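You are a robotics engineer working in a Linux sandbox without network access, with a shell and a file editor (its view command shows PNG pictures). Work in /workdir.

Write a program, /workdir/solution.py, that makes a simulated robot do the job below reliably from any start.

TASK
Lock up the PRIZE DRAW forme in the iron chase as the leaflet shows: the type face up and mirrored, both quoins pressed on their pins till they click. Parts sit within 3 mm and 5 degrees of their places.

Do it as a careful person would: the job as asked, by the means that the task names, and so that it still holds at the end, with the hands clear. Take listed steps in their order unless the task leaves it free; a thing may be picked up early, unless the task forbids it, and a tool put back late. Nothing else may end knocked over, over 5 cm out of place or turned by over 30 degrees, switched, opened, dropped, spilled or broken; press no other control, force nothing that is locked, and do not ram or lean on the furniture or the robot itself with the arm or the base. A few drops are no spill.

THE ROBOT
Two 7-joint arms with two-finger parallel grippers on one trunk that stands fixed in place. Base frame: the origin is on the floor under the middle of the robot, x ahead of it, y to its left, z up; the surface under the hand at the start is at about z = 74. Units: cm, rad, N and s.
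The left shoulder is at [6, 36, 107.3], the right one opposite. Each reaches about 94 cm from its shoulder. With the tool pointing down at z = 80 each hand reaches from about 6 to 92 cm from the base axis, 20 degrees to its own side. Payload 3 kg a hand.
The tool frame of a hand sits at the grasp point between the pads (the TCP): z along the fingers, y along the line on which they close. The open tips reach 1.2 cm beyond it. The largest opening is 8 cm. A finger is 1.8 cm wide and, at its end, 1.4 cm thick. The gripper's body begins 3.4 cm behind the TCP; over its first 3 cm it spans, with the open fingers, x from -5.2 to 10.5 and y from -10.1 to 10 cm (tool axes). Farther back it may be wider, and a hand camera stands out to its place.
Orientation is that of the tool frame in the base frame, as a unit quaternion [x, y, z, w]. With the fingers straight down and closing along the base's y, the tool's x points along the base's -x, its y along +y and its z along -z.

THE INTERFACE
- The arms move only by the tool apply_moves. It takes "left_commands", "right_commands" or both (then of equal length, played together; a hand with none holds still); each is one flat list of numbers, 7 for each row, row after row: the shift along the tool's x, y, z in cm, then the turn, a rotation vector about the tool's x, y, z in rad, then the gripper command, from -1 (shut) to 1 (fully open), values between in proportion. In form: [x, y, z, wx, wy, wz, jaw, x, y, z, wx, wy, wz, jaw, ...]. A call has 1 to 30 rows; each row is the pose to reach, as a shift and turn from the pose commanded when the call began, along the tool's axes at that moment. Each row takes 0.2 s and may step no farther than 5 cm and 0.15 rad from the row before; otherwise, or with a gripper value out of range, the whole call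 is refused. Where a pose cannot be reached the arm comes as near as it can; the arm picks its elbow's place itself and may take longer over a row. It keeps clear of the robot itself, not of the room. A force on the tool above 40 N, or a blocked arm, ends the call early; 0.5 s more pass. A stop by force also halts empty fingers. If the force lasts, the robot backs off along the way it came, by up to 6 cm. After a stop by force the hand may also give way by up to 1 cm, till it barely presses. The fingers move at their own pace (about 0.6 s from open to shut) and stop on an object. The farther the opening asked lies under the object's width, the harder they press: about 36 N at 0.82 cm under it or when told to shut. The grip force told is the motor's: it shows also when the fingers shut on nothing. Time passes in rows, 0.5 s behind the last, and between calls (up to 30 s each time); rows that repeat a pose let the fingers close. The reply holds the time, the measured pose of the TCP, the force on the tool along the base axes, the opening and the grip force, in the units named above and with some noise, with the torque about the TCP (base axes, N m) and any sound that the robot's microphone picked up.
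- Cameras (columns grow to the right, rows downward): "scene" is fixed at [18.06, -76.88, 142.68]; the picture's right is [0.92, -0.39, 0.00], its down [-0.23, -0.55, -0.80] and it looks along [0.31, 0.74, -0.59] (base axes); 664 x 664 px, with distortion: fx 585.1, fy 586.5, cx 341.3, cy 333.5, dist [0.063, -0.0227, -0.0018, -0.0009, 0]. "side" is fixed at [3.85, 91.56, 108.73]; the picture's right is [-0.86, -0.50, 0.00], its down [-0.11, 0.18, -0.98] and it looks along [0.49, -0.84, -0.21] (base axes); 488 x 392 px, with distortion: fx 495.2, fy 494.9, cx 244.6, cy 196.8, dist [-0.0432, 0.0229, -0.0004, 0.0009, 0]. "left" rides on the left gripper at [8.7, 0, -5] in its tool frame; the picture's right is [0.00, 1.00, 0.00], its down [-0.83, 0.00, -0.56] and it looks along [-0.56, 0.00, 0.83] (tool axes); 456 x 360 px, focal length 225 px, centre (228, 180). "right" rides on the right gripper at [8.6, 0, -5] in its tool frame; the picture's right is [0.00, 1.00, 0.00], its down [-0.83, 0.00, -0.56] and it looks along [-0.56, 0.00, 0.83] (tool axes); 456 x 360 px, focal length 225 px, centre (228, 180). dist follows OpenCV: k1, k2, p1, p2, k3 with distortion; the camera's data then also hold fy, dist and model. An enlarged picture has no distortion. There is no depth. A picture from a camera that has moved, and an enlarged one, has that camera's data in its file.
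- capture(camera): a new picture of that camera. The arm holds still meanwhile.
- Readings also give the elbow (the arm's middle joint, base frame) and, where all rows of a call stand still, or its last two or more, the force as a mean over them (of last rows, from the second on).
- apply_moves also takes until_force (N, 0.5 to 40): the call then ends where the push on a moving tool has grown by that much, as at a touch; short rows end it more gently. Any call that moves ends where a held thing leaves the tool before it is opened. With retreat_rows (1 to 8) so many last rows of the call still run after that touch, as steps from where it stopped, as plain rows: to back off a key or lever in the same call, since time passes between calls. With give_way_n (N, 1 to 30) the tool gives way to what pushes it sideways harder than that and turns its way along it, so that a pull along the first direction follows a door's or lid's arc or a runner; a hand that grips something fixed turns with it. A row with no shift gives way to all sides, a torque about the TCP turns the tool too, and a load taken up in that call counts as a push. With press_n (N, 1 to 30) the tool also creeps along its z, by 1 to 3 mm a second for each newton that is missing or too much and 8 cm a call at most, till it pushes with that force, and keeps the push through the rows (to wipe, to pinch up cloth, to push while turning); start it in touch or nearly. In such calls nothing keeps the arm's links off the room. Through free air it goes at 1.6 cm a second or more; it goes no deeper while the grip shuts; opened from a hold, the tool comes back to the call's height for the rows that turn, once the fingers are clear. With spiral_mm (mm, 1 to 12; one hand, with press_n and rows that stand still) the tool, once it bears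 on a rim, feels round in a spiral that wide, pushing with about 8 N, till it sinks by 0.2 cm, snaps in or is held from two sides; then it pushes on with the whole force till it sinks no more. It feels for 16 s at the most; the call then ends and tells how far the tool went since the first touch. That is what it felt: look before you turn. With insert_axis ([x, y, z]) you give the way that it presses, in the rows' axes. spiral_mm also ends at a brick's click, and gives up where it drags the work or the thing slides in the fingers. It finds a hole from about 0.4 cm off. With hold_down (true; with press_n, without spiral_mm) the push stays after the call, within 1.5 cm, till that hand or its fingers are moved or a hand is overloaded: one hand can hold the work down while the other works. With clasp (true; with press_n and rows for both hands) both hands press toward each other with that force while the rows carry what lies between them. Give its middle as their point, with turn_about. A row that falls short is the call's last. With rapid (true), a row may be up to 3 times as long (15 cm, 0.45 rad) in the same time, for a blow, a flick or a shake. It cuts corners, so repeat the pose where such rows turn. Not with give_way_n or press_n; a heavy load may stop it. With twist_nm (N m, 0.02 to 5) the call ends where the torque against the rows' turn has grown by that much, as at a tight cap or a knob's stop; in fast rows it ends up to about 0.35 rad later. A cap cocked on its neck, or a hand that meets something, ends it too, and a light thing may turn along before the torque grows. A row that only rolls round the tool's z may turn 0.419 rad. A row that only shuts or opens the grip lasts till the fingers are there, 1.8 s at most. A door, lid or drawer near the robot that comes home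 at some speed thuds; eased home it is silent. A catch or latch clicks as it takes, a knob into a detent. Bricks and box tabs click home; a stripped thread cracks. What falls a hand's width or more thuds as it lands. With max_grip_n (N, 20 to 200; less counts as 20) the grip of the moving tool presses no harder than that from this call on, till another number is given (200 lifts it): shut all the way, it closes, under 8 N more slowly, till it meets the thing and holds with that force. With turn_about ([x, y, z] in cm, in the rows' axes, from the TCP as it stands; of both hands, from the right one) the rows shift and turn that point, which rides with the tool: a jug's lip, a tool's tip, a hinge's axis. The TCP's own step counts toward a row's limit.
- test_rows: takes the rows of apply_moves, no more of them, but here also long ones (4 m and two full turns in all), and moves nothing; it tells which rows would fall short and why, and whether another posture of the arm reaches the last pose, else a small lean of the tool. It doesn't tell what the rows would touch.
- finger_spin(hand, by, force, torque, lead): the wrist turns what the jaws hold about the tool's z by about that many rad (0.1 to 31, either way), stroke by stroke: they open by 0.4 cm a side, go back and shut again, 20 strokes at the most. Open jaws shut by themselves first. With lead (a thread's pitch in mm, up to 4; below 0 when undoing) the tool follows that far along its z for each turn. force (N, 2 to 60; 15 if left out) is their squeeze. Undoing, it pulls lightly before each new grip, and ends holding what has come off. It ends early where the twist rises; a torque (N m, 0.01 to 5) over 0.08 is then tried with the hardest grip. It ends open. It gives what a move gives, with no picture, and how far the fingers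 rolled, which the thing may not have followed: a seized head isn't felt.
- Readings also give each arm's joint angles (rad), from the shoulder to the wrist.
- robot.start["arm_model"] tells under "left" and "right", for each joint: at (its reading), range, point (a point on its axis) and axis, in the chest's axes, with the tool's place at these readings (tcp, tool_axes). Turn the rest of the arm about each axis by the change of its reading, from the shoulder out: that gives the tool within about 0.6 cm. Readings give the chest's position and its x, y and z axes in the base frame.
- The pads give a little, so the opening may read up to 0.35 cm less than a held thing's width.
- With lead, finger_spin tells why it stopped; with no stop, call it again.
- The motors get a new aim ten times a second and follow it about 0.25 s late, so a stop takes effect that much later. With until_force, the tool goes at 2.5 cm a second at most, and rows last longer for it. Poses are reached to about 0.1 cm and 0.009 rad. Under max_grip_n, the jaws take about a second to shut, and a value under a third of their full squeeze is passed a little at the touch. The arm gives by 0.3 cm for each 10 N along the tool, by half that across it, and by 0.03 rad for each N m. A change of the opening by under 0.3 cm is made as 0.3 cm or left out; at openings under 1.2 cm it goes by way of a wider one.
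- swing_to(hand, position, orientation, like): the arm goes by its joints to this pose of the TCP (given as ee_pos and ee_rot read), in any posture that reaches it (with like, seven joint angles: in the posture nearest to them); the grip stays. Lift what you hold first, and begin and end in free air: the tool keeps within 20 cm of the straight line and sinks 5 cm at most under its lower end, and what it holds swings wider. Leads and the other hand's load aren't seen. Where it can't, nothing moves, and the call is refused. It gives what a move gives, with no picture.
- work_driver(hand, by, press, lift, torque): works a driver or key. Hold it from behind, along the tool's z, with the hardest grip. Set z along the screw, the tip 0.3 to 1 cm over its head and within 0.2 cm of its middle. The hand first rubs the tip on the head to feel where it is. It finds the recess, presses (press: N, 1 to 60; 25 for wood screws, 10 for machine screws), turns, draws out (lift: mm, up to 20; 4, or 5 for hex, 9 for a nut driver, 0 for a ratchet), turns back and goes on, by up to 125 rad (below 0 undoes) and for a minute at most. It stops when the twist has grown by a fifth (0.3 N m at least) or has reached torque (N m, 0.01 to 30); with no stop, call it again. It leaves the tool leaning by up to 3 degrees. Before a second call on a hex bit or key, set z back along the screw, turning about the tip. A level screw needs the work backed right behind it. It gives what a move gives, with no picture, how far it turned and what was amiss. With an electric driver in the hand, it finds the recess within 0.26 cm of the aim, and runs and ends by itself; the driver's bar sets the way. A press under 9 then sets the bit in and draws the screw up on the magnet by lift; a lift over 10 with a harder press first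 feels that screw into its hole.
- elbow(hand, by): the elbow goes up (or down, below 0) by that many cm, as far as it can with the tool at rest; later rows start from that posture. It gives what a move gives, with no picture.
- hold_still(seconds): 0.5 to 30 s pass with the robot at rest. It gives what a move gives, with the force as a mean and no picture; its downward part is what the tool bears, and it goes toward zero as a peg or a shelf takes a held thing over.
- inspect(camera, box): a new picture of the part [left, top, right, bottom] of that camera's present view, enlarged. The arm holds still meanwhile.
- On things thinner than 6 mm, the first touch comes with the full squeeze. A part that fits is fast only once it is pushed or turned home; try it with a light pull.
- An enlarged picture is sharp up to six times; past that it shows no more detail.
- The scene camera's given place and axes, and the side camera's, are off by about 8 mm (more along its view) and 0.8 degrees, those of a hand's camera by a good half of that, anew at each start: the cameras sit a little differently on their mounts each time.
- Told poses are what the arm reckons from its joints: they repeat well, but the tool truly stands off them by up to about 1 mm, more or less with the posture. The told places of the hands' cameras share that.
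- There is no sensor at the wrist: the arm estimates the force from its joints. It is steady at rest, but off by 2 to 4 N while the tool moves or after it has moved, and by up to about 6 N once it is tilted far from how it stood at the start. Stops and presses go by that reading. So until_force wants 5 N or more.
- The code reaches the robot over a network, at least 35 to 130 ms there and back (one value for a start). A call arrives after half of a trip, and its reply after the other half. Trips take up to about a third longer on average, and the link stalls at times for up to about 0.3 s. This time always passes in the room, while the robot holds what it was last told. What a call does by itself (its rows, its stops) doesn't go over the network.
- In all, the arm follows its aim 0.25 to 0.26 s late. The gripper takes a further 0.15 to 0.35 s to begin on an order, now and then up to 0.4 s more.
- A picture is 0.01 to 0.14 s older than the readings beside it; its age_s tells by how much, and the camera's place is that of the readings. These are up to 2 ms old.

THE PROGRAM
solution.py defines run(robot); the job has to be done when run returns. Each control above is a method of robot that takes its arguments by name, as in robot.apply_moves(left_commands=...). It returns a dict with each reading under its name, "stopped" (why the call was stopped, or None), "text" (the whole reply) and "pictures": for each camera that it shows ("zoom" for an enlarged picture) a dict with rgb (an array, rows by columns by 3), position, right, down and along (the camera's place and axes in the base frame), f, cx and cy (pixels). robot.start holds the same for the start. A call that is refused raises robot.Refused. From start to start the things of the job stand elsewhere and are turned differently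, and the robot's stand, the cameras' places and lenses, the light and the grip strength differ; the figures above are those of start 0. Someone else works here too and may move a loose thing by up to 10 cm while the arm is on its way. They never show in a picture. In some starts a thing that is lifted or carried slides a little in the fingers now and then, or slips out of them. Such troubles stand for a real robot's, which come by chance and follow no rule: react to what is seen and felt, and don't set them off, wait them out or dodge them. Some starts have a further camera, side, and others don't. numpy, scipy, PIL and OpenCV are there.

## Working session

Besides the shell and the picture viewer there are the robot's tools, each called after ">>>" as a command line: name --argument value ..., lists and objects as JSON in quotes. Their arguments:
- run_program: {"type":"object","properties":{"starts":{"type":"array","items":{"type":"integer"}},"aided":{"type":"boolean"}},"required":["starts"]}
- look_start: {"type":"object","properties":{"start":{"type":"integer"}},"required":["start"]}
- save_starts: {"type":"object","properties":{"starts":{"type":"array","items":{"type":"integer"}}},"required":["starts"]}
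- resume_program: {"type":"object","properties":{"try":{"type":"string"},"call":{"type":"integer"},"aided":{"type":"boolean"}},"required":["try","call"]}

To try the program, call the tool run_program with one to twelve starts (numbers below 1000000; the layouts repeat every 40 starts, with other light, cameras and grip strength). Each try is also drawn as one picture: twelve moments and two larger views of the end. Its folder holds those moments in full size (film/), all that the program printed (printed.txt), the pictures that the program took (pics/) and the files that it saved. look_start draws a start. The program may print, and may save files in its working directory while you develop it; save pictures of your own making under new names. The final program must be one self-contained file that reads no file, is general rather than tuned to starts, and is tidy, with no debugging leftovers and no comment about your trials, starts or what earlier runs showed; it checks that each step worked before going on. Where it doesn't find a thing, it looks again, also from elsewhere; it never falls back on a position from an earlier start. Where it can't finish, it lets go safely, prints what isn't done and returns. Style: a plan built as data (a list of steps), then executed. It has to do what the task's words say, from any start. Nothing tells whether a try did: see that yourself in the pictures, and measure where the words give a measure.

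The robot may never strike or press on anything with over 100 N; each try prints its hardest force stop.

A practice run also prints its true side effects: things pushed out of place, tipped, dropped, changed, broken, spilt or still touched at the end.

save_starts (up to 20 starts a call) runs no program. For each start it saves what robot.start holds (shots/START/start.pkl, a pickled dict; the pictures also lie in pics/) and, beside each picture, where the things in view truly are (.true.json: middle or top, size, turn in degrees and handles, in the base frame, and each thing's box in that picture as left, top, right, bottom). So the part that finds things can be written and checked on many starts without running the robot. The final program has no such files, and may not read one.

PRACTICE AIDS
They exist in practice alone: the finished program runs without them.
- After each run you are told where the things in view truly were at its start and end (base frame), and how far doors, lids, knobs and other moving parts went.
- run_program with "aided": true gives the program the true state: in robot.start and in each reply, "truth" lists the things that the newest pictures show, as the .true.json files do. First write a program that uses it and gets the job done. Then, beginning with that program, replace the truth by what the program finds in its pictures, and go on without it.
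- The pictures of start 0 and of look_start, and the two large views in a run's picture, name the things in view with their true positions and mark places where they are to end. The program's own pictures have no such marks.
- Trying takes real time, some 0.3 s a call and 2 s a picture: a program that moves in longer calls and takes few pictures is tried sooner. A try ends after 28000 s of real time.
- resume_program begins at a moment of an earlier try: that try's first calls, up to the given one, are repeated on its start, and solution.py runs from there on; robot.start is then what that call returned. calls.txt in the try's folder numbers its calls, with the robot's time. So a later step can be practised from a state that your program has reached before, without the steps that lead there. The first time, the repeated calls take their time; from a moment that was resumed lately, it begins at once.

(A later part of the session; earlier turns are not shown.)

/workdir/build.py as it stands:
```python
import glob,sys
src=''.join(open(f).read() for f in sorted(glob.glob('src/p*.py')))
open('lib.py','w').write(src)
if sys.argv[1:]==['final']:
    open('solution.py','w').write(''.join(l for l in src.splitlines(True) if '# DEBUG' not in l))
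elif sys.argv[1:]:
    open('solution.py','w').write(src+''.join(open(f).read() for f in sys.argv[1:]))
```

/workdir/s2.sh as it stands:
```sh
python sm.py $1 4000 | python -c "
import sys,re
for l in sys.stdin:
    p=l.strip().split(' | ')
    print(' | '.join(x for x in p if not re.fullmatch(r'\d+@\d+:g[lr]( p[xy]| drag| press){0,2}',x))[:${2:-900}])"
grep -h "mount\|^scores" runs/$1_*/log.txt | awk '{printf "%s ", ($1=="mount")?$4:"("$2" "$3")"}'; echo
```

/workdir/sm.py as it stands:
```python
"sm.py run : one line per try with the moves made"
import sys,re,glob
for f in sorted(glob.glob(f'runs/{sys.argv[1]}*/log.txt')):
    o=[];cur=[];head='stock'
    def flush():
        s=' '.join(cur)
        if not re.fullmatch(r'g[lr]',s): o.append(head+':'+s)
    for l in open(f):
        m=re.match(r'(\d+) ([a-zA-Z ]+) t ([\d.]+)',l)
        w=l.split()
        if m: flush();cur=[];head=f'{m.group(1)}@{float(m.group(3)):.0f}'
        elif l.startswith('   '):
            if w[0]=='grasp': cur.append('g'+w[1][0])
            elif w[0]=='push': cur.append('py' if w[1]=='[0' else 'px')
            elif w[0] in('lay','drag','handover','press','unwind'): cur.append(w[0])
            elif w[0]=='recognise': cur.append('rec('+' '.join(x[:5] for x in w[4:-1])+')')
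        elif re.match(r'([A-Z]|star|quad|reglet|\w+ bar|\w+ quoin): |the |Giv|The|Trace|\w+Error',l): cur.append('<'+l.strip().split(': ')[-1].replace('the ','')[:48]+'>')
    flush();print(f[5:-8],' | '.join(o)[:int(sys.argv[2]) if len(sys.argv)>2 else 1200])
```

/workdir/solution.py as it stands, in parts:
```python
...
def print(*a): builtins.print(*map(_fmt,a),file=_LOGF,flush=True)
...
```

>>> run_program --starts '[402,403,408,410,413]'

```text
start 402: the program ran to its end; ended at 763 s after 452 calls; force stops 0; side effects: none; picture: runs/038_start402/film.png
truly, at the start (base frame, cm): letter p block middle [63.1, 33.9, 76.4], turned 68.0 degrees; letter r block middle [37.4, 42.5, 76.4], turned -130.0 degrees; letter i block middle [35.9, 5.5, 76.4], turned -3.0 degrees; letter z block middle [54.4, 41.3, 76.4], turned 6.0 degrees; letter e block middle [38.2, 32.8, 76.4], turned 116.0 degrees; star ornament middle [55.3, 24.5, 76.4], turned -90.0 degrees; letter d block middle [46.5, 35.1, 76.4], turned 38.0 degrees; letter r block middle [67.9, 41.8, 75.8], turned 0.0 degrees; letter a block middle [60.7, 40.3, 76.4], turned -101.0 degrees; letter w block middle [55.3, 31.5, 76.4], turned -90.0 degrees; metal quad middle [63.1, 24.5, 76.0], turned -90.0 degrees; long furniture bar middle [53.2, -15.5, 76.0], turned 0.0 degrees; long furniture bar middle [53.2, -20.3, 76.0], turned 0.0 degrees; thin reglet middle [55.7, -24.9, 76.0], turned 0.0 degrees; short furniture bar middle [58.7, -33.0, 76.0], turned 2.0 degrees; short furniture bar middle [47.9, -34.8, 76.0], turned 43.0 degrees
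truly, at the end (base frame, cm): letter p block middle [54.1, -2.3, 76.8], turned -90.0 degrees; letter r block middle [54.1, 0.9, 76.8], turned -90.0 degrees; letter i block middle [54.1, 3.4, 76.8], turned -90.0 degrees; letter z block middle [54.1, 5.8, 76.8], turned -90.0 degrees; letter e block middle [54.1, 8.6, 76.8], turned -90.0 degrees; star ornament middle [54.1, 11.9, 76.8], turned -90.0 degrees; letter d block middle [47.8, -2.1, 76.8], turned -90.0 degrees; letter r block middle [47.8, 1.3, 76.8], turned -90.0 degrees; letter a block middle [47.8, 4.8, 76.8], turned -90.0 degrees; letter w block middle [47.8, 9.1, 76.8], turned -90.0 degrees; metal quad middle [47.8, 12.8, 76.4], turned -90.0 degrees; long furniture bar middle [57.5, 4.1, 76.4], turned 90.0 degrees; long furniture bar middle [44.4, 4.1, 76.4], turned 90.0 degrees; thin reglet middle [51.0, 5.0, 76.4], turned 90.0 degrees; short furniture bar middle [51.0, 15.0, 76.4], turned 90.0 degrees; short furniture bar middle [51.0, -4.9, 76.4], turned 90.0 degrees
done 18

start 403: the program ran to its end; ended at 941 s after 531 calls; force stops 0; side effects: none; picture: runs/038_start403/film.png
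truly, at the start (base frame, cm): letter p block middle [70.0, 41.1, 76.4], turned -109.0 degrees; letter r block middle [40.8, 41.5, 76.4], turned 5.0 degrees; letter i block middle [48.3, 41.4, 76.4], turned 44.0 degrees; letter z block middle [53.9, 33.7, 76.4], turned 178.0 degrees; letter e block middle [40.9, 27.9, 76.4], turned -35.0 degrees; star ornament middle [60.1, 31.7, 76.4], turned 94.0 degrees; letter d block middle [70.1, 28.5, 76.4], turned 131.0 degrees; letter r block middle [61.7, 50.4, 76.4], turned 128.0 degrees; letter a block middle [50.1, 48.3, 76.4], turned 58.0 degrees; letter w block middle [60.3, 41.5, 76.4], turned -90.0 degrees; metal quad middle [68.1, 34.5, 76.0], turned -90.0 degrees; long furniture bar middle [58.8, -7.8, 76.0], turned -177.0 degrees; long furniture bar middle [38.8, -1.9, 74.8], turned -91.0 degrees; thin reglet middle [60.7, -14.9, 76.0], turned 0.0 degrees; short furniture bar middle [67.9, -24.7, 76.0], turned 105.0 degrees; short furniture bar middle [53.0, -24.0, 76.0], turned 32.0 degrees
truly, at the end (base frame, cm): letter p block middle [59.2, 7.7, 76.8], turned -90.0 degrees; letter r block middle [52.8, 11.3, 76.8], turned -90.0 degrees; letter i block middle [59.2, 13.4, 76.8], turned 90.0 degrees; letter z block middle [59.2, 15.8, 76.8], turned -90.0 degrees; letter e block middle [59.2, 18.6, 76.8], turned -90.0 degrees; star ornament middle [59.2, 21.9, 76.8], turned -90.0 degrees; letter d block middle [52.8, 7.9, 76.8], turned -90.0 degrees; letter r block middle [59.2, 10.9, 76.8], turned -90.0 degrees; letter a block middle [52.8, 14.8, 76.8], turned -90.0 degrees; letter w block middle [52.8, 19.1, 76.8], turned -90.0 degrees; metal quad middle [52.8, 22.8, 76.4], turned -90.0 degrees; long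 furniture bar middle [62.6, 14.1, 76.4], turned 90.0 degrees; long furniture bar middle [49.4, 14.0, 76.4], turned -90.0 degrees; thin reglet middle [56.0, 15.0, 76.4], turned 90.0 degrees; short furniture bar middle [56.0, 5.1, 76.4], turned 90.0 degrees; short furniture bar middle [56.0, 25.0, 76.4], turned 90.0 degrees
done 18

start 408: the program ran to its end; ended at 825 s after 476 calls; force stops 0; side effects: none; picture: runs/038_start408/film.png
truly, at the start (base frame, cm): letter p block middle [73.2, 29.8, 76.4], turned 139.0 degrees; letter r block middle [57.0, 43.8, 76.1], turned -1.0 degrees; letter i block middle [55.4, 21.7, 76.4], turned -49.0 degrees; letter z block middle [65.3, 38.5, 76.4], turned -90.0 degrees; letter e block middle [46.0, 30.4, 76.4], turned 72.0 degrees; star ornament middle [66.0, 22.3, 76.4], turned 83.0 degrees; letter d block middle [46.6, 21.4, 76.4], turned -67.0 degrees; letter r block middle [49.6, 37.4, 76.4], turned -10.0 degrees; letter a block middle [61.8, 32.4, 76.4], turned 147.0 degrees; letter w block middle [54.3, 28.2, 76.4], turned -171.0 degrees; metal quad middle [74.2, 18.2, 76.0], turned 126.0 degrees; long furniture bar middle [59.4, -34.1, 76.0], turned 0.0 degrees; long furniture bar middle [63.2, -20.3, 76.0], turned 0.0 degrees; thin reglet middle [65.7, -24.9, 76.0], turned 0.0 degrees; short furniture bar middle [77.3, -31.9, 75.9], turned -143.0 degrees; short furniture bar middle [54.4, -30.0, 76.0], turned -90.0 degrees
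truly, at the end (base frame, cm): letter p block middle [64.2, -2.3, 76.8], turned -90.0 degrees; letter r block middle [57.9, 1.3, 76.8], turned -90.0 degrees; letter i block middle [64.2, 3.4, 76.8], turned -90.0 degrees; letter z block middle [64.2, 5.8, 76.8], turned -90.0 degrees; letter e block middle [64.2, 8.6, 76.8], turned -90.0 degrees; star ornament middle [64.2, 11.9, 76.8], turned -90.0 degrees; letter d block middle [57.9, -2.1, 76.8], turned -90.0 degrees; letter r block middle [64.2, 0.9, 76.8], turned -90.0 degrees; letter a block middle [57.9, 4.8, 76.8], turned -90.0 degrees; letter w block middle [57.9, 9.1, 76.8], turned -90.0 degrees; metal quad middle [57.9, 12.8, 76.4], turned 90.0 degrees; long furniture bar middle [54.5, 4.0, 76.4], turned 90.0 degrees; long furniture bar middle [67.6, 4.1, 76.4], turned -90.0 degrees; thin reglet middle [61.0, 5.0, 76.4], turned -90.0 degrees; short furniture bar middle [61.0, -4.9, 76.4], turned -90.0 degrees; short furniture bar middle [61.0, 15.0, 76.4], turned 90.0 degrees
done 18

start 410: the program ran to its end; ended at 862 s after 479 calls; force stops 0; side effects: none; picture: runs/038_start410/film.png
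truly, at the start (base frame, cm): letter p block middle [73.1, 41.5, 76.4], turned -90.0 degrees; letter r block middle [45.1, 39.1, 76.2], turned -59.0 degrees; letter i block middle [75.6, 34.8, 76.4], turned 134.0 degrees; letter z block middle [62.6, 54.1, 76.0], turned -136.0 degrees; letter e block middle [44.0, 21.6, 75.7], turned -170.0 degrees; star ornament middle [67.5, 33.7, 76.4], turned 5.0 degrees; letter d block middle [57.3, 43.8, 76.4], turned 3.0 degrees; letter r block middle [71.4, 51.1, 76.4], turned -53.0 degrees; letter a block middle [46.8, 52.9, 76.4], turned -120.0 degrees; letter w block middle [65.3, 41.5, 76.4], turned -90.0 degrees; metal quad middle [75.3, 28.5, 76.0], turned -123.0 degrees; long furniture bar middle [60.7, -4.3, 76.0], turned -169.0 degrees; long furniture bar middle [63.2, -10.3, 76.0], turned 0.0 degrees; thin reglet middle [44.0, 1.0, 74.6], turned -90.0 degrees; short furniture bar middle [75.3, -24.5, 76.0], turned 120.0 degrees; short furniture bar middle [59.2, -20.8, 76.0], turned -3.0 degrees
truly, at the end (base frame, cm): letter p block middle [64.2, 7.7, 76.8], turned -90.0 degrees; letter r block middle [57.9, 11.3, 76.8], turned -90.0 degrees; letter i block middle [64.2, 13.4, 76.8], turned 90.0 degrees; letter z block middle [64.2, 15.8, 76.8], turned -90.0 degrees; letter e block middle [64.2, 18.6, 76.8], turned -90.0 degrees; star ornament middle [64.2, 21.9, 76.8], turned -90.0 degrees; letter d block middle [57.9, 7.9, 76.8], turned -90.0 degrees; letter r block middle [64.2, 10.9, 76.8], turned -90.0 degrees; letter a block middle [57.9, 14.8, 76.8], turned -90.0 degrees; letter w block middle [57.9, 19.1, 76.8], turned -90.0 degrees; metal quad middle [57.9, 22.8, 76.4], turned -90.0 degrees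; long furniture bar middle [54.5, 14.0, 76.4], turned -90.0 degrees; long furniture bar middle [67.6, 14.1, 76.4], turned -90.0 degrees; thin reglet middle [61.0, 15.0, 76.4], turned -90.0 degrees; short furniture bar middle [61.0, 5.1, 76.4], turned 90.0 degrees; short furniture bar middle [61.0, 25.0, 76.4], turned -90.0 degrees
done 18

start 413: the program ran to its end; ended at 908 s after 512 calls; force stops 0; side effects: none; picture: runs/038_start413/film.png
truly, at the start (base frame, cm): letter p block middle [63.4, 21.4, 76.4], turned 87.0 degrees; letter r block middle [77.2, 29.1, 76.4], turned 88.0 degrees; letter i block middle [63.1, 38.9, 76.4], turned -163.0 degrees; letter z block middle [68.4, 43.8, 76.1], turned 154.0 degrees; letter e block middle [56.4, 32.1, 76.4], turned 77.0 degrees; star ornament middle [70.3, 24.5, 76.4], turned -90.0 degrees; letter d block middle [64.0, 27.6, 76.4], turned -5.0 degrees; letter r block middle [79.3, 40.8, 76.4], turned -67.0 degrees; letter a block middle [49.9, 37.2, 76.1], turned 91.0 degrees; letter w block middle [70.3, 31.5, 76.4], turned -90.0 degrees; metal quad middle [56.4, 25.1, 76.0], turned -29.0 degrees; long furniture bar middle [68.2, -15.5, 76.0], turned 0.0 degrees; long furniture bar middle [68.2, -20.3, 76.0], turned 0.0 degrees; thin reglet middle [72.1, -27.2, 76.0], turned -164.0 degrees; short furniture bar middle [76.8, -36.2, 75.5], turned 77.0 degrees; short furniture bar middle [56.0, -35.3, 75.9], turned 52.0 degrees
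truly, at the end (base frame, cm): letter p block middle [69.2, -2.3, 76.8], turned -90.0 degrees; letter r block middle [69.2, 0.9, 76.8], turned -90.0 degrees; letter i block middle [69.2, 3.4, 76.8], turned -90.0 degrees; letter z block middle [69.2, 5.8, 76.8], turned -90.0 degrees; letter e block middle [69.2, 8.6, 76.8], turned -90.0 degrees; star ornament middle [69.2, 11.9, 76.8], turned -90.0 degrees; letter d block middle [62.8, -2.1, 76.8], turned -90.0 degrees; letter r block middle [62.8, 1.3, 76.8], turned -90.0 degrees; letter a block middle [62.8, 4.8, 76.8], turned -90.0 degrees; letter w block middle [62.8, 9.1, 76.8], turned -90.0 degrees; metal quad middle [62.8, 12.8, 76.4], turned -90.0 degrees; long furniture bar middle [72.6, 4.1, 76.4], turned 90.0 degrees; long furniture bar middle [59.5, 4.1, 76.4], turned 90.0 degrees; thin reglet middle [66.0, 5.0, 76.4], turned -90.0 degrees; short furniture bar middle [66.0, -4.9, 76.4], turned -90.0 degrees; short furniture bar middle [66.0, 15.0, 76.4], turned 90.0 degrees
done 18
```

```bash
cd /workdir; sh s2.sh 038; rm -f runs/036_*/R.pkl; rm -rf keep/29 keep/30 keep/31 keep/33; df -h . | tail -1
```

```text
038_start402 stock:rec(R 0.77 True) | 17@716:gl press <The forme is locked up.>
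038_start403 stock:rec(long quoin 0.892 False) | 0@103:gl unwind py | 15@653:gr <a closer look shows how long bar truly lies> gl handover py | 16@727:gr <held thing left tool; commanded pose is now meas> rec(long quoin 0.964 False) gr lay gl press | 17@866:gr <short quoin does not find its pin> press <The forme is locked up.>
038_start408 stock: | 9@410:gl <quad is not square between fingers> rec(quad 0.886 True) gl px | 14@633:gr <there is no room for fingers at short bar> gr drag | 16@713:gr <long quoin does not find its pin> press | 17@773:gr press <The forme is locked up.>
038_start410 stock:rec(regle 0.849 False) rec(Z 0.774 True) | 8@388:<reglet cannot be taken as it seems to lie> rec(regle 0.846 False) drag gr handover unwind py | 17@806:gr press <The forme is locked up.>
038_start413 stock: | 3@230:gl <E is not where it was> rec(E 0.884 True) gl | 14@711:gr <short bar is not where it was> rec(short bar 0.976 True) gr py | 17@856:gr press <The forme is locked up.>
0.876 0.864 (0.446 0.565) 0.88 0.855 (0.535 0.768) 0.864 0.862 (0.549 0.692) 0.84 0.807 (0.596 0.819) 0.888 0.838 (0.634 0.878) 
/dev/vda        252G  4.1G   78G   5% /
```

```bash
cd /workdir && python build.py final && wc solution.py && grep -nE "DEBUG|HOOK|open\(" solution.py; awk '{ if (length($0)>120) c++ } END {print c+0}' solution.py; python -c "import solution; print('ok')"; ls
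```

```text
  2093  13221 106441 solution.py
0
ok
base.py
bench.pkl
build.py
cal.pkl
cal0.npy
collect1.py
dbg.py
dv.py
e.py
ed.py
fake.py
final_v8.py
fitchase.py
fk.py
glyphs.py
hs.py
keep
kp.py
lg.py
lib.py
log.txt
m32.png
m32b.png
ml.py
mont.py
o.png
oor.py
p.out
pics
rl.py
runs
s2.sh
scr.npy
shots
show.py
sm.py
smoke.py
solution.py
src
src_v3
src_v4
src_v5
src_v6
src_v7
src_v8
st.py
start0
t1.py
t2.py
t32.py
t_ba.py
t_bench.py
t_cal.py
t_ch.py
t_ch2.py
t_det.py
t_det2.py
t_flip.py
t_mark.py
t_pin.py
t_plan.py
t_q.py
t_rec.py
t_scr.py
t_size.py
t_sw.py
t_z.py
v
x1.py
x2.py
x3.py
x4.py
x5.py
x6.py
x7.py
```

```bash
cd /workdir && sed -n 1,420p solution.py
```

```text
"""Lock up the PRIZE DRAW forme in the chase.

The leaflet's steps are the list PLAN. Every thing is a box model that is fitted to the hand cameras' pictures.
Poses are 4 x 4 matrices, lengths are in cm and angles in rad.
"""
import contextlib
import functools
import itertools
import math
import operator
from collections import Counter, defaultdict
from dataclasses import dataclass

import cv2
import numpy as np
from scipy.optimize import least_squares
from scipy.spatial.transform import Rotation

X, Y, Z = np.eye(3)
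PI = math.pi
FIRST = operator.itemgetter(0)


# ---------------------------------------------------------------- geometry

def shift(offset):
    pose = np.eye(4)
    pose[:3, 3] = offset
    return pose


def turn(vector):
    pose = np.eye(4)
    pose[:3, :3] = cv2.Rodrigues(np.array(vector, float))[0]
    return pose


def inverse(pose):
    return np.linalg.inv(pose)


def carry(pose, points):
    return np.asarray(points) @ pose[:3, :3].T + pose[:3, 3]


def where(pose):
    return pose[:3, 3].copy()


def moved_to(pose, place):
    return shift(np.asarray(place) - where(pose)) @ pose


def turned(pose, vector, about=None):
    """The pose turned by a rotation vector of the base frame, about a point or about itself."""
    about = where(pose) if about is None else about
    return shift(about) @ turn(vector) @ shift(-about) @ pose


def turn_between(start, end):
    return Rotation.from_matrix(end[:3, :3] @ start[:3, :3].T).as_rotvec()


def between(start, end, share):
    return shift(share * (where(end) - where(start))) @ turned(start, share * turn_between(start, end))


def length(vector):
    return float(np.linalg.norm(vector))


def unit(vectors):
    return vectors / (np.linalg.norm(vectors, axis=-1, keepdims=True) + 1e-12)


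def largest(vectors):
    return np.maximum(np.maximum(vectors[..., 0], vectors[..., 1]), vectors[..., 2])


def heading(vector):
    return math.atan2(vector[1], vector[0])


def bearing(angle):
    return np.array([math.cos(angle), math.sin(angle), 0.0])


def wrap(angle):
    return (angle + PI) % (2 * PI) - PI


def ramp(value, zero, one):
    return np.clip((value - zero) / (one - zero), 0, 1)


def upper_axis(pose):
    """The direction, in the base frame, of the box's face that looks upward most."""
    axis = int(np.argmax(abs(pose[2, :3])))
    return pose[:3, axis] * np.sign(pose[2, axis])


def slope(pose):
    return math.acos(min(1.0, upper_axis(pose)[2]))


def levelled(pose):
    return turned(pose, unit(np.cross(upper_axis(pose), Z)) * slope(pose))


CORNERS = np.array(list(itertools.product((-1, 1), repeat=3)), float)


@dataclass(eq=False)
class Box:
    pose: np.ndarray
    half: np.ndarray

    def distance(self, points):
        """How far the points lie outside the box; below zero inside."""
        out = abs((points - self.pose[:3, 3]) @ self.pose[:3, :3]) - self.half
        return np.sqrt(np.maximum(out, 0) ** 2 @ (X + Y + Z)) + np.minimum(largest(out), 0)

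    def span(self, points, rays):
        """Where the lines points + t * rays enter and leave the box, as values of t."""
        start = (points - self.pose[:3, 3]) @ self.pose[:3, :3]
        way = rays @ self.pose[:3, :3] + 1e-9
        low, high = (-self.half - start) / way, (self.half - start) / way
        return largest(np.minimum(low, high)), -largest(-np.maximum(low, high))

    def hides(self, points, eye):
        enter, leave = self.span(points, eye - points)
        return (enter < leave) & (leave > 0) & (enter < 1)

    def top(self, points):
        """The height of the box over or under each point."""
        enter, leave = self.span(points, Z)
        return np.where(enter < leave, points[..., 2] + leave, -np.inf)

    def grown(self, by):
        return Box(self.pose, self.half + by)


def block(frame, low, high):
    """The box between two opposite corners, given in a frame."""
    low, high = np.array(low, float), np.array(high, float)
    return Box(frame @ shift((low + high) / 2), abs(high - low) / 2)


def skin(half, step):
    """Points all over a box's surface."""
    grid = np.stack(np.meshgrid(*[np.linspace(-h, h, math.ceil(2 * h / step) + 1) for h in half]), -1).reshape(-1, 3)
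    return grid[(abs(grid) > half - 1e-6).any(1)]


# ---------------------------------------------------------------- what the things look like

class Shape:
    """A box with marks on its top, as points on its edges and faces that can be looked for in a picture."""

    MASK_CELL = 0.02

    def __init__(self, size, stuff, marks=(), ink=None, relief=0.0, twins=()):
        self.half = np.array(size, float) / 2
        self.radius = length(self.half)
        self.stuff, self.ink, self.relief = stuff, ink, relief
        self.twins = [np.eye(4)] + [turn(PI * axis) for axis in twins]
        self.is_bar = max(size) > 8
        self.skin = skin(self.half, max(0.45, self.radius / 20))
        self.mask = np.zeros((400, 400), np.uint8)
        self.edges, self.spots = np.zeros((0, 15)), np.zeros((0, 8))
        self.add_box(-self.half, self.half - relief * Z)
        self.add_marks([np.reshape(loop, (-1, 2)) / 100 for loop in marks])
        self.add_faces()

    def marked(self, points, mask=None):
        cell = np.clip(np.rint(points[..., :2] / self.MASK_CELL).astype(int) + 200, 0, 399)
        return (self.mask if mask is None else mask)[cell[..., 1], cell[..., 0]] > 0

    def add_edge(self, start, end, first, second, lighter=0, group=None, stress=1.0):
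        """Rows of: point, direction, the normals of the two faces that meet there, 'lighter', weight, group.

        'lighter' is 1 or -1 where the picture gets lighter or darker along the second normal, else 0.
        """
        size = length(end - start)
        count = int(np.clip(round(size / 0.55), 1, 16))
        weight = min(size, 2.5 * (size / 2.5) ** 0.3)
        rows = [np.r_[start + (end - start) * (k + 0.5) / count, unit(end - start), first, second, lighter,
                      stress * weight / count, group or len(self.edges)] for k in range(count)]
        self.edges = np.vstack([self.edges, rows])

    def add_box(self, low, high):
        middle, half = (low + high) / 2, (high - low) / 2
        for (along, one, two), a, b in itertools.product(((X, Y, Z), (Y, Z, X), (Z, X, Y)), (-1, 1), (-1, 1)):
            centre = middle + (a * one + b * two) * half
            self.add_edge(centre - along * half, centre + along * half, a * one, b * two)

    def add_marks(self, loops):
        if loops:
            cv2.fillPoly(self.mask, [np.rint(loop / self.MASK_CELL + 200).astype(np.int32) for loop in loops], 1)
        for loop in loops:
            loop = np.c_[loop, np.full(len(loop), self.half[2])]
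            sides, group = list(zip(loop, np.roll(loop, -1, 0))), len(self.edges)
            stress = max(1.0, 5 / sum(length(end - start) for start, end in sides))
            for start, end in sides:
                out = unit(np.cross(end - start, Z))
                out = -out if self.marked((start + end) / 2 + 0.05 * out) else out
                self.add_edge(start, end, Z, out, 1, group, stress)

    def add_faces(self):
        """Rows of: point, normal, is inked, area."""
        margin = np.ones((9, 9), np.uint8)
        inside, around = cv2.erode(self.mask, margin), cv2.dilate(self.mask, margin)
        for axis, side in itertools.product(range(3), (-1, 1)):
            is_face = axis == 2 and side == 1 and self.ink is not None
            counts = np.clip(np.rint(2 * self.half / (0.42 if is_face else 0.9)), 2, 12).astype(int)
            counts[axis] = 1
            lines = [((np.arange(n) + 0.5) / n * 2 - 1) * (h - 0.1) for n, h in zip(counts, self.half)]
            points = np.stack(np.meshgrid(*lines), -1).reshape(-1, 3)
            points[:, axis] = side * self.half[axis]
            area = 4 * self.half.prod() / self.half[axis] / len(points)
            if is_face:
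                points = points[self.marked(points, inside) == self.marked(points, around)]
            rows = [np.r_[point, side * np.eye(3)[axis], is_face and self.marked(point), area] for point in points]
            self.spots = np.vstack([self.spots, rows])

    @functools.cache
    def attitudes(self, ups):
        """All ways to lie with one of these directions of the shape upward."""
        ups = {max(tuple(np.rint(twin[:3, :3] @ up)) for twin in self.twins) for up in ups}
        leans = [turn(Rotation.align_vectors([Z], [unit(np.array(up))])[0].as_rotvec()) for up in sorted(ups)]
        angles = np.linspace(0, 2 * PI, 4 * math.ceil(3 * self.radius), endpoint=False)
        return np.array([turn(angle * Z) @ lean for lean in leans for angle in angles])

    def probes(self):
        """For each edge point, the point that has to be in sight for the edge to show."""
        return self.edges[:, :3]

    def edge_weights(self, eye):
        """How much each edge point counts from an eye (or several) in the shape's frame."""
        points, is_mark = self.edges[:, :3], self.edges[:, 12] > 0
        rays = unit(eye[..., None, :] - points)
        first, second = (rays * self.edges[:, 6:9]).sum(-1), (rays * self.edges[:, 9:12]).sum(-1)
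        seen = ramp(np.maximum(first, second), 0.15, 0.8) ** 1.5
        if self.relief:
            rise = (self.half[2] - points[:, 2]) / np.maximum(rays[..., 2], 0.01)
            seen = seen * ~self.marked(points + rays * rise[..., None])
        return np.where(is_mark, ramp(first, 0.15, 0.55), seen) * self.edges[:, 13]

    def spot_weights(self, eye):
        facing = (unit(eye[..., None, :] - self.spots[:, :3]) * self.spots[:, 3:6]).sum(-1)
        return np.where(facing > 0.15, facing, 0) * self.spots[:, 7]


class ChaseShape(Shape):
    """The chase: a floor, four walls, two pins. Its origin is the middle of the floor's top; y points to the head."""

    def __init__(self):
        super().__init__(2 * OUTER + WALL_HEIGHT * Z, 'iron', ink='dark')
        self.edges, self.spots = self.edges[:0], self.spots[:0]
        for (along, out), side in itertools.product(((X, Y), (Y, X)), (-1, 1)):
            out = side * out
            for half, height, normal, lighter in ((OUTER, WALL_HEIGHT, out, 0), (INNER, WALL_HEIGHT, -out, -1),
                                                  (INNER, WALL_HEIGHT, -out, 0), (INNER, 0, -out, 1)):
                centre = out * half + height * Z
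                self.add_edge(centre - along * half, centre, Z, normal, lighter)
                self.add_edge(centre, centre + along * half, Z, normal, lighter)
            wall = [np.r_[(out + k * along) * INNER + WALL_HEIGHT / 2 * Z, -out, 1, 1] for k in np.arange(-0.9, 1, 0.2)]
            self.spots = np.vstack([self.spots, wall])

    def solids(self, pose):
        walls = [block(pose, side * out * INNER - along * OUTER, (side * out + along) * OUTER + WALL_HEIGHT * Z)
                 for (along, out), side in itertools.product(((X, Y), (Y, X)), (-1, 1))]
        return walls + [block(pose, -OUTER - FLOOR_THICKNESS * Z, OUTER)]

    def pins(self, pose):
        return [block(pose @ shift(pin), (-0.3, -0.3, 0), (0.3, 0.3, PIN_HEIGHT)) for pin in (FOOT_PIN, SIDE_PIN)]

    def probes(self):
        return self.edges[:, :3] - 0.6 * Z * (self.edges[:, 12:13] < 0)

    def edge_weights(self, eye):
        """The upper edges of the dark inner faces count most."""
        facing = (unit(eye[..., None, :] - self.edges[:, :3]) * self.edges[:, 9:12]).sum(-1)
        lighter = self.edges[:, 12]
        rim = np.where(facing < 0, 0.3, 0.15 * ((self.edges[:, :3] * self.edges[:, 9:12]).sum(1) > 0))
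        return np.where(lighter == 0, rim, (facing > 0.1) * np.where(lighter < 0, 1, 0.4)) * self.edges[:, 13]


class Pattern(Shape):
    """Borders between two stuffs, each as (start, end, normal, way out of the first stuff), and their mirror image."""

    def __init__(self, size, stuff, beside, borders, mirror, margin, lighter=0):
        super().__init__(size, stuff, ink=beside)
        self.edges, self.spots = self.edges[:0], self.spots[:0]
        for start, end, normal, out in np.vstack([borders, np.array(borders) * (1 - 2 * mirror)]):
            ends = np.linspace(start, end, int(np.clip(1.5 * length(end - start) / margin, 2, 10)))
            for one, other in zip(ends, ends[1:]):
                self.add_edge(one, other, normal, out, lighter)
                rows = [np.r_[(one + other) / 2 + side * margin * out, normal, side > 0, 1] for side in (-1, 1)]
                self.spots = np.vstack([self.spots, rows if beside else rows[:1]])

    def edge_weights(self, eye):
        return self.edges[:, 13] * np.ones_like(eye[..., :1])


INNER = np.array([12.03, 8.4, 0])
OUTER = INNER + [1.33, 1.33, 0]
WALL_HEIGHT, FLOOR_THICKNESS, STONE_THICKNESS = 1.5, 0.4, 1.2
FOOT_PIN, SIDE_PIN, PIN_HEIGHT = (0, -7.45, 0), (11.08, 0.95, 0), 0.8
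BODY, TYPE_HEIGHT, SPACE_HEIGHT, RELIEF = 5.08, 2.32, 1.57, 0.33
QUOIN_WIDTH, QUOIN_HEIGHT = 1.8, 2.07

# Block width, then the outlines of the mirrored face as x, y, x, y, ... in tenths of a millimetre.
LETTERS = {
    'P': (3.1, [136, 235, -35, 235, -80, 222, -110, 197, -130, 155, -138, 90, -122, 2, -90, -35, -40, -50, 27, -50,
                27, -235, 136, -235], [26, 149, -8, 147, -25, 125, -25, 62, -10, 40, 26, 37]),
    'R': (3.3, [145, 235, -50, 235, -101, 222, -132, 190, -146, 125, -139, 56, -120, 26, -93, 12, -121, -5, -136, -42,
                -136, -235, -19, -235, -19, -40, -5, -22, 26, -22, 26, -235, 145, -235],
          [25, 148, -15, 147, -29, 125, -28, 85, -12, 63, 25, 62]),
    'I': (1.8, [70, 235, -70, 235, -70, -235, 70, -235]),
    'Z': (2.9, [-124, 235, -124, 149, 7, -151, -119, -151, -119, -235, 125, -235, 125, -149, -6, 151, 110, 151,
                110, 235]),
    'E': (2.7, [-105, 235, -105, 148, 5, 148, 5, 51, -101, 51, -101, -33, 5, -33, 5, -146, -113, -146, -113, -235,
                115, -235, 115, 235]),
    'D': (3.5, [156, 235, -30, 235, -85, 227, -122, 206, -146, 172, -156, 122, -156, -122, -146, -172, -122, -206,
                -85, -227, -30, -235, 156, -235], [29, 155, -12, 154, -32, 130, -32, -130, -12, -154, 29, -155]),
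    'A': (3.7, [-105, 235, -165, -235, -49, -235, -38, -160, 36, -160, 47, -235, 165, -235, 105, 235],
          [0, 160, 27, -82, -29, -82]),
    'W': (5.0, [-230, 235, -167, -235, -31, -235, 0, -15, 29, -235, 167, -235, 230, 235, 119, 235, 86, -55, 52, 235,
                -53, 235, -86, -55, -119, 235]),
}
STAR = [(79 if k % 2 else 184) * bearing(PI / 2 + k * PI / 5)[:2] for k in range(10)]
HOLE = [39 * bearing(k * PI / 5)[:2] for k in range(10)]
GROOVES = np.array([[(x, side * y) for x, y in ((-1, 56), (1, 56), (1, 64), (-1, 64))] for side in (-1, 1)])

SHAPES = {name: Shape((width, BODY, TYPE_HEIGHT), 'maple', loops, 'black', RELIEF, [Z] if name == 'I' else [])
          for name, (width, *loops) in LETTERS.items()}
SHAPES.update({
    'star': Shape((4.0, BODY, TYPE_HEIGHT), 'maple', [STAR], 'red', RELIEF),
    'quad': Shape((2.29, BODY, SPACE_HEIGHT), 'metal', twins=(X, Y, Z)),
    'long bar': Shape((23.88, 1.69, SPACE_HEIGHT), 'brown', twins=(X, Y, Z)),
    'short bar': Shape((2.11, 11.42, SPACE_HEIGHT), 'red', twins=(X, Y, Z)),
    'reglet': Shape((17.8, 1.27, SPACE_HEIGHT), 'maple', twins=(X, Y, Z)),
    'long quoin': Shape((5.39, QUOIN_WIDTH, QUOIN_HEIGHT), 'brass', [HOLE, *GROOVES * [250, 1]], twins=[Z]),
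    'short quoin': Shape((QUOIN_WIDTH, 3.98, QUOIN_HEIGHT), 'brass', [HOLE, *np.flip(GROOVES * [183, 1])], twins=[Z]),
})
CHASE = ChaseShape()
STONE = Pattern((78.0, 30.86, 0.1), 'iron', 'brown', mirror=X, margin=1.0, borders=[
    ((0, -15.43, 0), (39, -15.43, 0), Z, -Y), ((39, -15.43, 0), (39, 15.43, 0), Z, X),
    ((39, 15.43, 0), (0, 15.43, 0), Z, Y)])
LEAFLET = Pattern((42.2, 20.0, 0.1), 'paper', 'brown', mirror=X, margin=0.6, lighter=-1, borders=[
    ((0, 0, 0), (21.1, 0, 0), Z, -Y), ((21.1, 0, 0), (21.1, 6, 0), Z, X)])
LEAFLET_SLOPE, LEAFLET_HEIGHT = 1.09, 32.0
# The black pads of the open fingers as the hand's own camera sees them, in the tool's frame.
PADS = Pattern((2, 10, 2), 'black', None, mirror=Y, margin=0.2, lighter=1, borders=[
    ((0.87, 4.98, -0.45), (0.87, 4.98, 0.8), X, Y), ((-0.6, 4.81, -0.58), (0.65, 4.81, -0.58), -Z, Y),
    ((0.72, 4.15, 1.08), (0.72, 4.75, 1.08), X, Z), ((-0.83, 4.15, -0.52), (-0.83, 4.6, -0.52), -Z, -X)])


# ---------------------------------------------------------------- pictures

def band(value, zero, low, high, end):
    return np.minimum(ramp(value, zero, low), ramp(value, end, high))


# How well a pixel suits a stuff, from its log brightness and its log ratios red / green and green / blue.
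STUFFS = {
    'maple': lambda light, red, yellow: (ramp(yellow, 0.09, 0.18) * ramp(red, 0.02, 0.07)
                                         * band(yellow - red + 0.2 * light, -0.03, 0.05, 0.38, 0.6)),
    'brass': lambda light, red, yellow: np.maximum(ramp(yellow - red, 0.12, 0.3), 0.8 * ramp(light, 0.55, 0.75)),
    'brown': lambda light, red, yellow: band(red, 0.06, 0.11, 0.3, 0.4) * ramp(yellow - red + 0.2 * light, 0.17, 0.09),
    'red': lambda light, red, yellow: ramp(red - 0.5 * yellow, 0.17, 0.3),
    'metal': lambda light, red, yellow: ramp(red + yellow, 0.25, 0.14) * (0.6 + 0.4 * ramp(abs(light), 0.1, 0.25)),
    'iron': lambda light, red, yellow: ramp(red + yellow, 0.2, 0.1),
    'paper': lambda light, red, yellow: ramp(red, 0.12, 0.07) * ramp(light, 0.0, 0.25),
    'black': lambda light, red, yellow: ramp(red + yellow, 0.34, 0.22),
    'dark': lambda light, red, yellow: ramp(light, 0, -0.4),
}


def tones(rgb):
    """Log brightness and the log ratios red / green and green / blue."""
    return np.log(rgb + 10) @ np.float32([[1 / 3, 1, 0], [1 / 3, -1, 1], [1 / 3, 0, -1]])


def finger_solids(tool, opening):
    """Each finger as its tip, its sloping shank and its root."""
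    gap = opening / 2
    return [block(tool, (-wide, side * (gap + inner), low), (wide, side * (gap + outer), high))
            for side in (-1, 1) for wide, inner, outer, low, high in
            ((0.9, 0, 1.38, -0.7, 1.2), (1.0, 0.7, 2.0, -1.7, -0.7), (1.05, 1.1, 2.65, -3.4, -1.7))]


def read_map(shares, pixels):
    """The values, from 0 to 1, that a map of bytes has at the pixels."""
    return cv2.remap(shares, np.float32(pixels), None, cv2.INTER_LINEAR, borderValue=64) / np.float32(255)


def camera_pose(picture):
    axes = np.array([picture['right'], picture['down'], picture['along']], float).T
    return shift(picture['position']) @ turn(Rotation.from_matrix(axes).as_rotvec())


class View:
    """A picture of a hand camera. 'told' is the camera's told pose, 'mount' the correction to it."""

    BINS = 8

    def __init__(self, picture, tool, opening, mount, tint):
        self.told = camera_pose(picture)
        self.focal = picture['f']
        self.centre = np.array([picture['cx'], picture['cy']]) - 0.5
        self.tool = tool
        self.fingers = [box.grown(0.08) for box in finger_solids(tool, opening)]
        self.image = cv2.GaussianBlur(picture['rgb'].astype(np.float32), (0, 0), 0.6)
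        self.size = np.array(self.image.shape[1::-1])
        self.adjust(mount, tint)

    def adjust(self, mount, tint):
        self.pose = self.told @ mount
```

>>> run_program --starts '[414,417,419,421,422]'

```text
start 414: the program ran to its end; ended at 1066 s after 572 calls; force stops 0; side effects: none; picture: runs/039_start414/film.png
truly, at the start (base frame, cm): letter p block middle [76.6, 46.7, 76.4], turned -120.0 degrees; letter r block middle [43.1, 28.4, 75.6], turned -12.0 degrees; letter i block middle [53.8, 35.9, 76.4], turned -55.0 degrees; letter z block middle [71.7, 32.6, 76.4], turned -91.0 degrees; letter e block middle [46.0, 42.6, 76.4], turned 85.0 degrees; star ornament middle [65.3, 34.5, 76.4], turned -90.0 degrees; letter d block middle [57.5, 41.5, 76.4], turned -90.0 degrees; letter r block middle [74.5, 54.5, 75.8], turned 100.0 degrees; letter a block middle [49.7, 48.5, 76.4], turned -90.0 degrees; letter w block middle [58.2, 52.4, 76.4], turned 172.0 degrees; metal quad middle [43.1, 18.5, 75.1], turned 0.0 degrees; long furniture bar middle [63.2, -5.5, 76.0], turned 0.0 degrees; long furniture bar middle [63.2, -10.3, 76.0], turned 0.0 degrees; thin reglet middle [65.7, -14.9, 76.0], turned 0.0 degrees; short furniture bar middle [71.5, -20.6, 76.0], turned -91.0 degrees; short furniture bar middle [51.6, -24.0, 76.0], turned 29.0 degrees
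truly, at the end (base frame, cm): letter p block middle [64.3, 7.7, 76.8], turned -90.0 degrees; letter r block middle [58.0, 11.3, 76.8], turned -90.0 degrees; letter i block middle [64.3, 13.5, 76.8], turned -90.0 degrees; letter z block middle [64.3, 15.8, 76.8], turned -90.0 degrees; letter e block middle [64.3, 18.6, 76.8], turned -90.0 degrees; star ornament middle [64.3, 22.0, 76.8], turned -90.0 degrees; letter d block middle [58.0, 7.9, 76.8], turned -90.0 degrees; letter r block middle [64.3, 10.9, 76.8], turned -90.0 degrees; letter a block middle [58.0, 14.8, 76.8], turned -90.0 degrees; letter w block middle [57.9, 19.1, 76.8], turned -90.0 degrees; metal quad middle [57.9, 22.8, 76.4], turned 90.0 degrees; long furniture bar middle [67.7, 14.1, 76.4], turned 90.0 degrees; long furniture bar middle [54.6, 14.0, 76.4], turned -90.0 degrees; thin reglet middle [61.1, 15.1, 76.4], turned 90.0 degrees; short furniture bar middle [61.1, 5.1, 76.4], turned 90.0 degrees; short furniture bar middle [61.1, 25.0, 76.4], turned 90.0 degrees
A: the A is not square between the fingers
R: a closer look shows how the R truly lies
long bar: the long bar cannot be taken as it seems to lie
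long bar: the long bar cannot go in as it is held
The forme is locked up.

start 417: the program ran to its end; ended at 758 s after 439 calls; force stops 0; side effects: none; picture: runs/039_start417/film.png
truly, at the start (base frame, cm): letter p block middle [75.9, 39.5, 76.4], turned -63.0 degrees; letter r block middle [46.1, 27.8, 76.4], turned -145.0 degrees; letter i block middle [57.5, 34.5, 76.4], turned -90.0 degrees; letter z block middle [47.6, 39.7, 76.4], turned 70.0 degrees; letter e block middle [56.4, 50.0, 76.4], turned -106.0 degrees; star ornament middle [70.1, 49.9, 76.4], turned 172.0 degrees; letter d block middle [44.6, 18.9, 76.0], turned -81.0 degrees; letter r block middle [56.4, 40.2, 76.4], turned -123.0 degrees; letter a block middle [47.0, 54.3, 76.0], turned -126.0 degrees; letter w block middle [67.3, 41.3, 76.4], turned 159.0 degrees; metal quad middle [74.9, 26.3, 76.0], turned 97.0 degrees; long furniture bar middle [63.2, -5.5, 76.0], turned 0.0 degrees; long furniture bar middle [58.4, -10.1, 76.0], turned -175.0 degrees; thin reglet middle [65.7, -14.9, 76.0], turned 0.0 degrees; short furniture bar middle [72.3, -22.6, 76.0], turned 122.0 degrees; short furniture bar middle [59.1, -23.2, 76.0], turned 7.0 degrees
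truly, at the end (base frame, cm): letter p block middle [64.2, 7.7, 76.8], turned -90.0 degrees; letter r block middle [57.8, 11.3, 76.8], turned -90.0 degrees; letter i block middle [64.2, 13.4, 76.8], turned -90.0 degrees; letter z block middle [64.2, 15.8, 76.8], turned -90.0 degrees; letter e block middle [64.2, 18.6, 76.8], turned -90.0 degrees; star ornament middle [64.2, 21.9, 76.8], turned -90.0 degrees; letter d block middle [57.8, 7.9, 76.8], turned -90.0 degrees; letter r block middle [64.2, 10.9, 76.8], turned -90.0 degrees; letter a block middle [57.8, 14.8, 76.8], turned -90.0 degrees; letter w block middle [57.8, 19.1, 76.8], turned -90.0 degrees; metal quad middle [57.9, 22.8, 76.4], turned 90.0 degrees; long furniture bar middle [67.6, 14.1, 76.4], turned -90.0 degrees; long furniture bar middle [54.5, 14.0, 76.4], turned 90.0 degrees; thin reglet middle [61.0, 15.0, 76.4], turned 90.0 degrees; short furniture bar middle [61.0, 5.1, 76.4], turned 90.0 degrees; short furniture bar middle [61.0, 25.0, 76.4], turned 90.0 degrees
short bar: the fingers came down on something
The forme is locked up.

start 419: the program ran to its end; ended at 793 s after 444 calls; force stops 0; side effects: none; picture: runs/039_start419/film.png
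truly, at the start (base frame, cm): letter p block middle [69.9, 19.2, 76.4], turned -27.0 degrees; letter r block middle [41.0, 10.8, 76.4], turned -162.0 degrees; letter i block middle [42.8, 45.5, 76.4], turned -160.0 degrees; letter z block middle [56.6, 50.6, 76.4], turned -157.0 degrees; letter e block middle [41.2, 26.2, 76.4], turned 101.0 degrees; star ornament middle [64.8, 33.7, 76.4], turned 137.0 degrees; letter d block middle [48.1, 41.1, 76.4], turned 176.0 degrees; letter r block middle [70.9, 46.7, 76.4], turned 79.0 degrees; letter a block middle [50.0, 52.9, 76.4], turned -146.0 degrees; letter w block middle [65.6, 54.1, 76.1], turned -167.0 degrees; metal quad middle [41.7, 38.1, 76.0], turned -81.0 degrees; long furniture bar middle [58.2, -5.5, 76.0], turned 0.0 degrees; long furniture bar middle [58.2, -10.3, 76.0], turned 0.0 degrees; thin reglet middle [65.5, -15.5, 76.0], turned -173.0 degrees; short furniture bar middle [64.2, -20.0, 76.0], turned -90.0 degrees; short furniture bar middle [47.8, -21.1, 76.0], turned 78.0 degrees
truly, at the end (base frame, cm): letter p block middle [59.2, 7.7, 76.8], turned -90.0 degrees; letter r block middle [59.2, 10.9, 76.8], turned -90.0 degrees; letter i block middle [59.2, 13.4, 76.8], turned -90.0 degrees; letter z block middle [59.2, 15.8, 76.8], turned -90.0 degrees; letter e block middle [59.2, 18.6, 76.8], turned -90.0 degrees; star ornament middle [59.2, 21.9, 76.8], turned -90.0 degrees; letter d block middle [52.9, 7.9, 76.8], turned -90.0 degrees; letter r block middle [52.9, 11.3, 76.8], turned -90.0 degrees; letter a block middle [52.9, 14.8, 76.8], turned -90.0 degrees; letter w block middle [52.9, 19.1, 76.8], turned -90.0 degrees; metal quad middle [52.9, 22.8, 76.4], turned -90.0 degrees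; long furniture bar middle [62.6, 14.1, 76.4], turned -90.0 degrees; long furniture bar middle [49.5, 14.0, 76.4], turned 90.0 degrees; thin reglet middle [56.0, 15.0, 76.4], turned -90.0 degrees; short furniture bar middle [56.0, 5.1, 76.4], turned 90.0 degrees; short furniture bar middle [56.1, 25.0, 76.4], turned 90.0 degrees
The forme is locked up.

start 421: the program ran to its end; ended at 796 s after 469 calls; force stops 0; side effects: none; picture: runs/039_start421/film.png
truly, at the start (base frame, cm): letter p block middle [63.1, 31.5, 76.4], turned -90.0 degrees; letter r block middle [58.6, 42.7, 76.4], turned -82.0 degrees; letter i block middle [55.3, 23.9, 76.4], turned -123.0 degrees; letter z block middle [54.6, 31.6, 76.4], turned -40.0 degrees; letter e block middle [48.1, 39.9, 76.4], turned 104.0 degrees; star ornament middle [36.8, 31.9, 76.4], turned -56.0 degrees; letter d block middle [38.3, 41.2, 76.4], turned 130.0 degrees; letter r block middle [66.0, 37.8, 76.4], turned -104.0 degrees; letter a block middle [40.2, 22.2, 76.4], turned 110.0 degrees; letter w block middle [64.3, 14.9, 76.4], turned -107.0 degrees; metal quad middle [34.9, 13.4, 75.7], turned 118.0 degrees; long furniture bar middle [53.2, -15.5, 76.0], turned 0.0 degrees; long furniture bar middle [53.2, -20.3, 76.0], turned 0.0 degrees; thin reglet middle [61.4, -23.8, 76.0], turned -179.0 degrees; short furniture bar middle [62.7, -33.0, 76.0], turned 96.0 degrees; short furniture bar middle [38.4, -25.5, 76.0], turned -80.0 degrees
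truly, at the end (base frame, cm): letter p block middle [54.3, -2.3, 76.8], turned -90.0 degrees; letter r block middle [47.9, 1.3, 76.8], turned -90.0 degrees; letter i block middle [54.2, 3.5, 76.8], turned -90.0 degrees; letter z block middle [54.2, 5.8, 76.8], turned -90.0 degrees; letter e block middle [54.2, 8.6, 76.8], turned -90.0 degrees; star ornament middle [54.2, 12.0, 76.8], turned -90.0 degrees; letter d block middle [47.9, -2.1, 76.8], turned -90.0 degrees; letter r block middle [54.3, 0.9, 76.8], turned -90.0 degrees; letter a block middle [47.9, 4.8, 76.8], turned -90.0 degrees; letter w block middle [47.9, 9.2, 76.8], turned -90.0 degrees; metal quad middle [47.9, 12.8, 76.4], turned 90.0 degrees; long furniture bar middle [57.6, 4.1, 76.4], turned 90.0 degrees; long furniture bar middle [44.5, 4.1, 76.4], turned -90.0 degrees; thin reglet middle [51.1, 5.1, 76.4], turned -90.0 degrees; short furniture bar middle [51.0, 15.0, 76.4], turned 90.0 degrees; short furniture bar middle [51.1, -5.0, 76.4], turned -90.0 degrees
long bar: the long bar is not where it was
The forme is locked up.

start 422: the program ran to its end; ended at 788 s after 457 calls; force stops 0; side effects: none; picture: runs/039_start422/film.png
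truly, at the start (base frame, cm): letter p block middle [67.7, 36.6, 76.1], turned -41.0 degrees; letter r block middle [37.5, 25.2, 76.4], turned -155.0 degrees; letter i block middle [47.6, 21.1, 76.4], turned -87.0 degrees; letter z block middle [50.5, 39.8, 76.4], turned 178.0 degrees; letter e block middle [36.0, 39.8, 76.4], turned -58.0 degrees; star ornament middle [63.3, 26.2, 76.4], turned 160.0 degrees; letter d block middle [55.3, 23.8, 76.4], turned -127.0 degrees; letter r block middle [60.0, 42.0, 76.4], turned -35.0 degrees; letter a block middle [43.9, 38.2, 76.4], turned 125.0 degrees; letter w block middle [55.3, 31.5, 76.4], turned -90.0 degrees; metal quad middle [65.5, 18.3, 76.0], turned -74.0 degrees; long furniture bar middle [45.7, -23.8, 76.0], turned 2.0 degrees; long furniture bar middle [53.2, -20.3, 76.0], turned 0.0 degrees; thin reglet middle [37.2, -7.7, 76.0], turned -88.0 degrees; short furniture bar middle [58.5, -32.5, 76.0], turned -101.0 degrees; short furniture bar middle [38.4, -34.8, 76.0], turned 56.0 degrees
truly, at the end (base frame, cm): letter p block middle [54.2, -2.3, 76.8], turned -90.0 degrees; letter r block middle [47.9, 1.3, 76.8], turned -90.0 degrees; letter i block middle [54.2, 3.5, 76.8], turned -90.0 degrees; letter z block middle [54.2, 5.8, 76.8], turned -90.0 degrees; letter e block middle [54.2, 8.6, 76.8], turned -90.0 degrees; star ornament middle [54.2, 12.0, 76.8], turned -90.0 degrees; letter d block middle [47.8, -2.1, 76.8], turned -90.0 degrees; letter r block middle [54.2, 0.9, 76.8], turned -90.0 degrees; letter a block middle [47.9, 4.8, 76.8], turned -90.0 degrees; letter w block middle [47.9, 9.2, 76.8], turned -90.0 degrees; metal quad middle [47.9, 12.8, 76.4], turned -90.0 degrees;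 long furniture bar middle [44.5, 4.1, 76.4], turned -90.0 degrees; long furniture bar middle [57.6, 4.1, 76.4], turned -90.0 degrees; thin reglet middle [51.0, 5.1, 76.4], turned -90.0 degrees; short furniture bar middle [51.0, 15.0, 76.4], turned -90.0 degrees; short furniture bar middle [51.0, -4.9, 76.4], turned -90.0 degrees
The forme is locked up.
```

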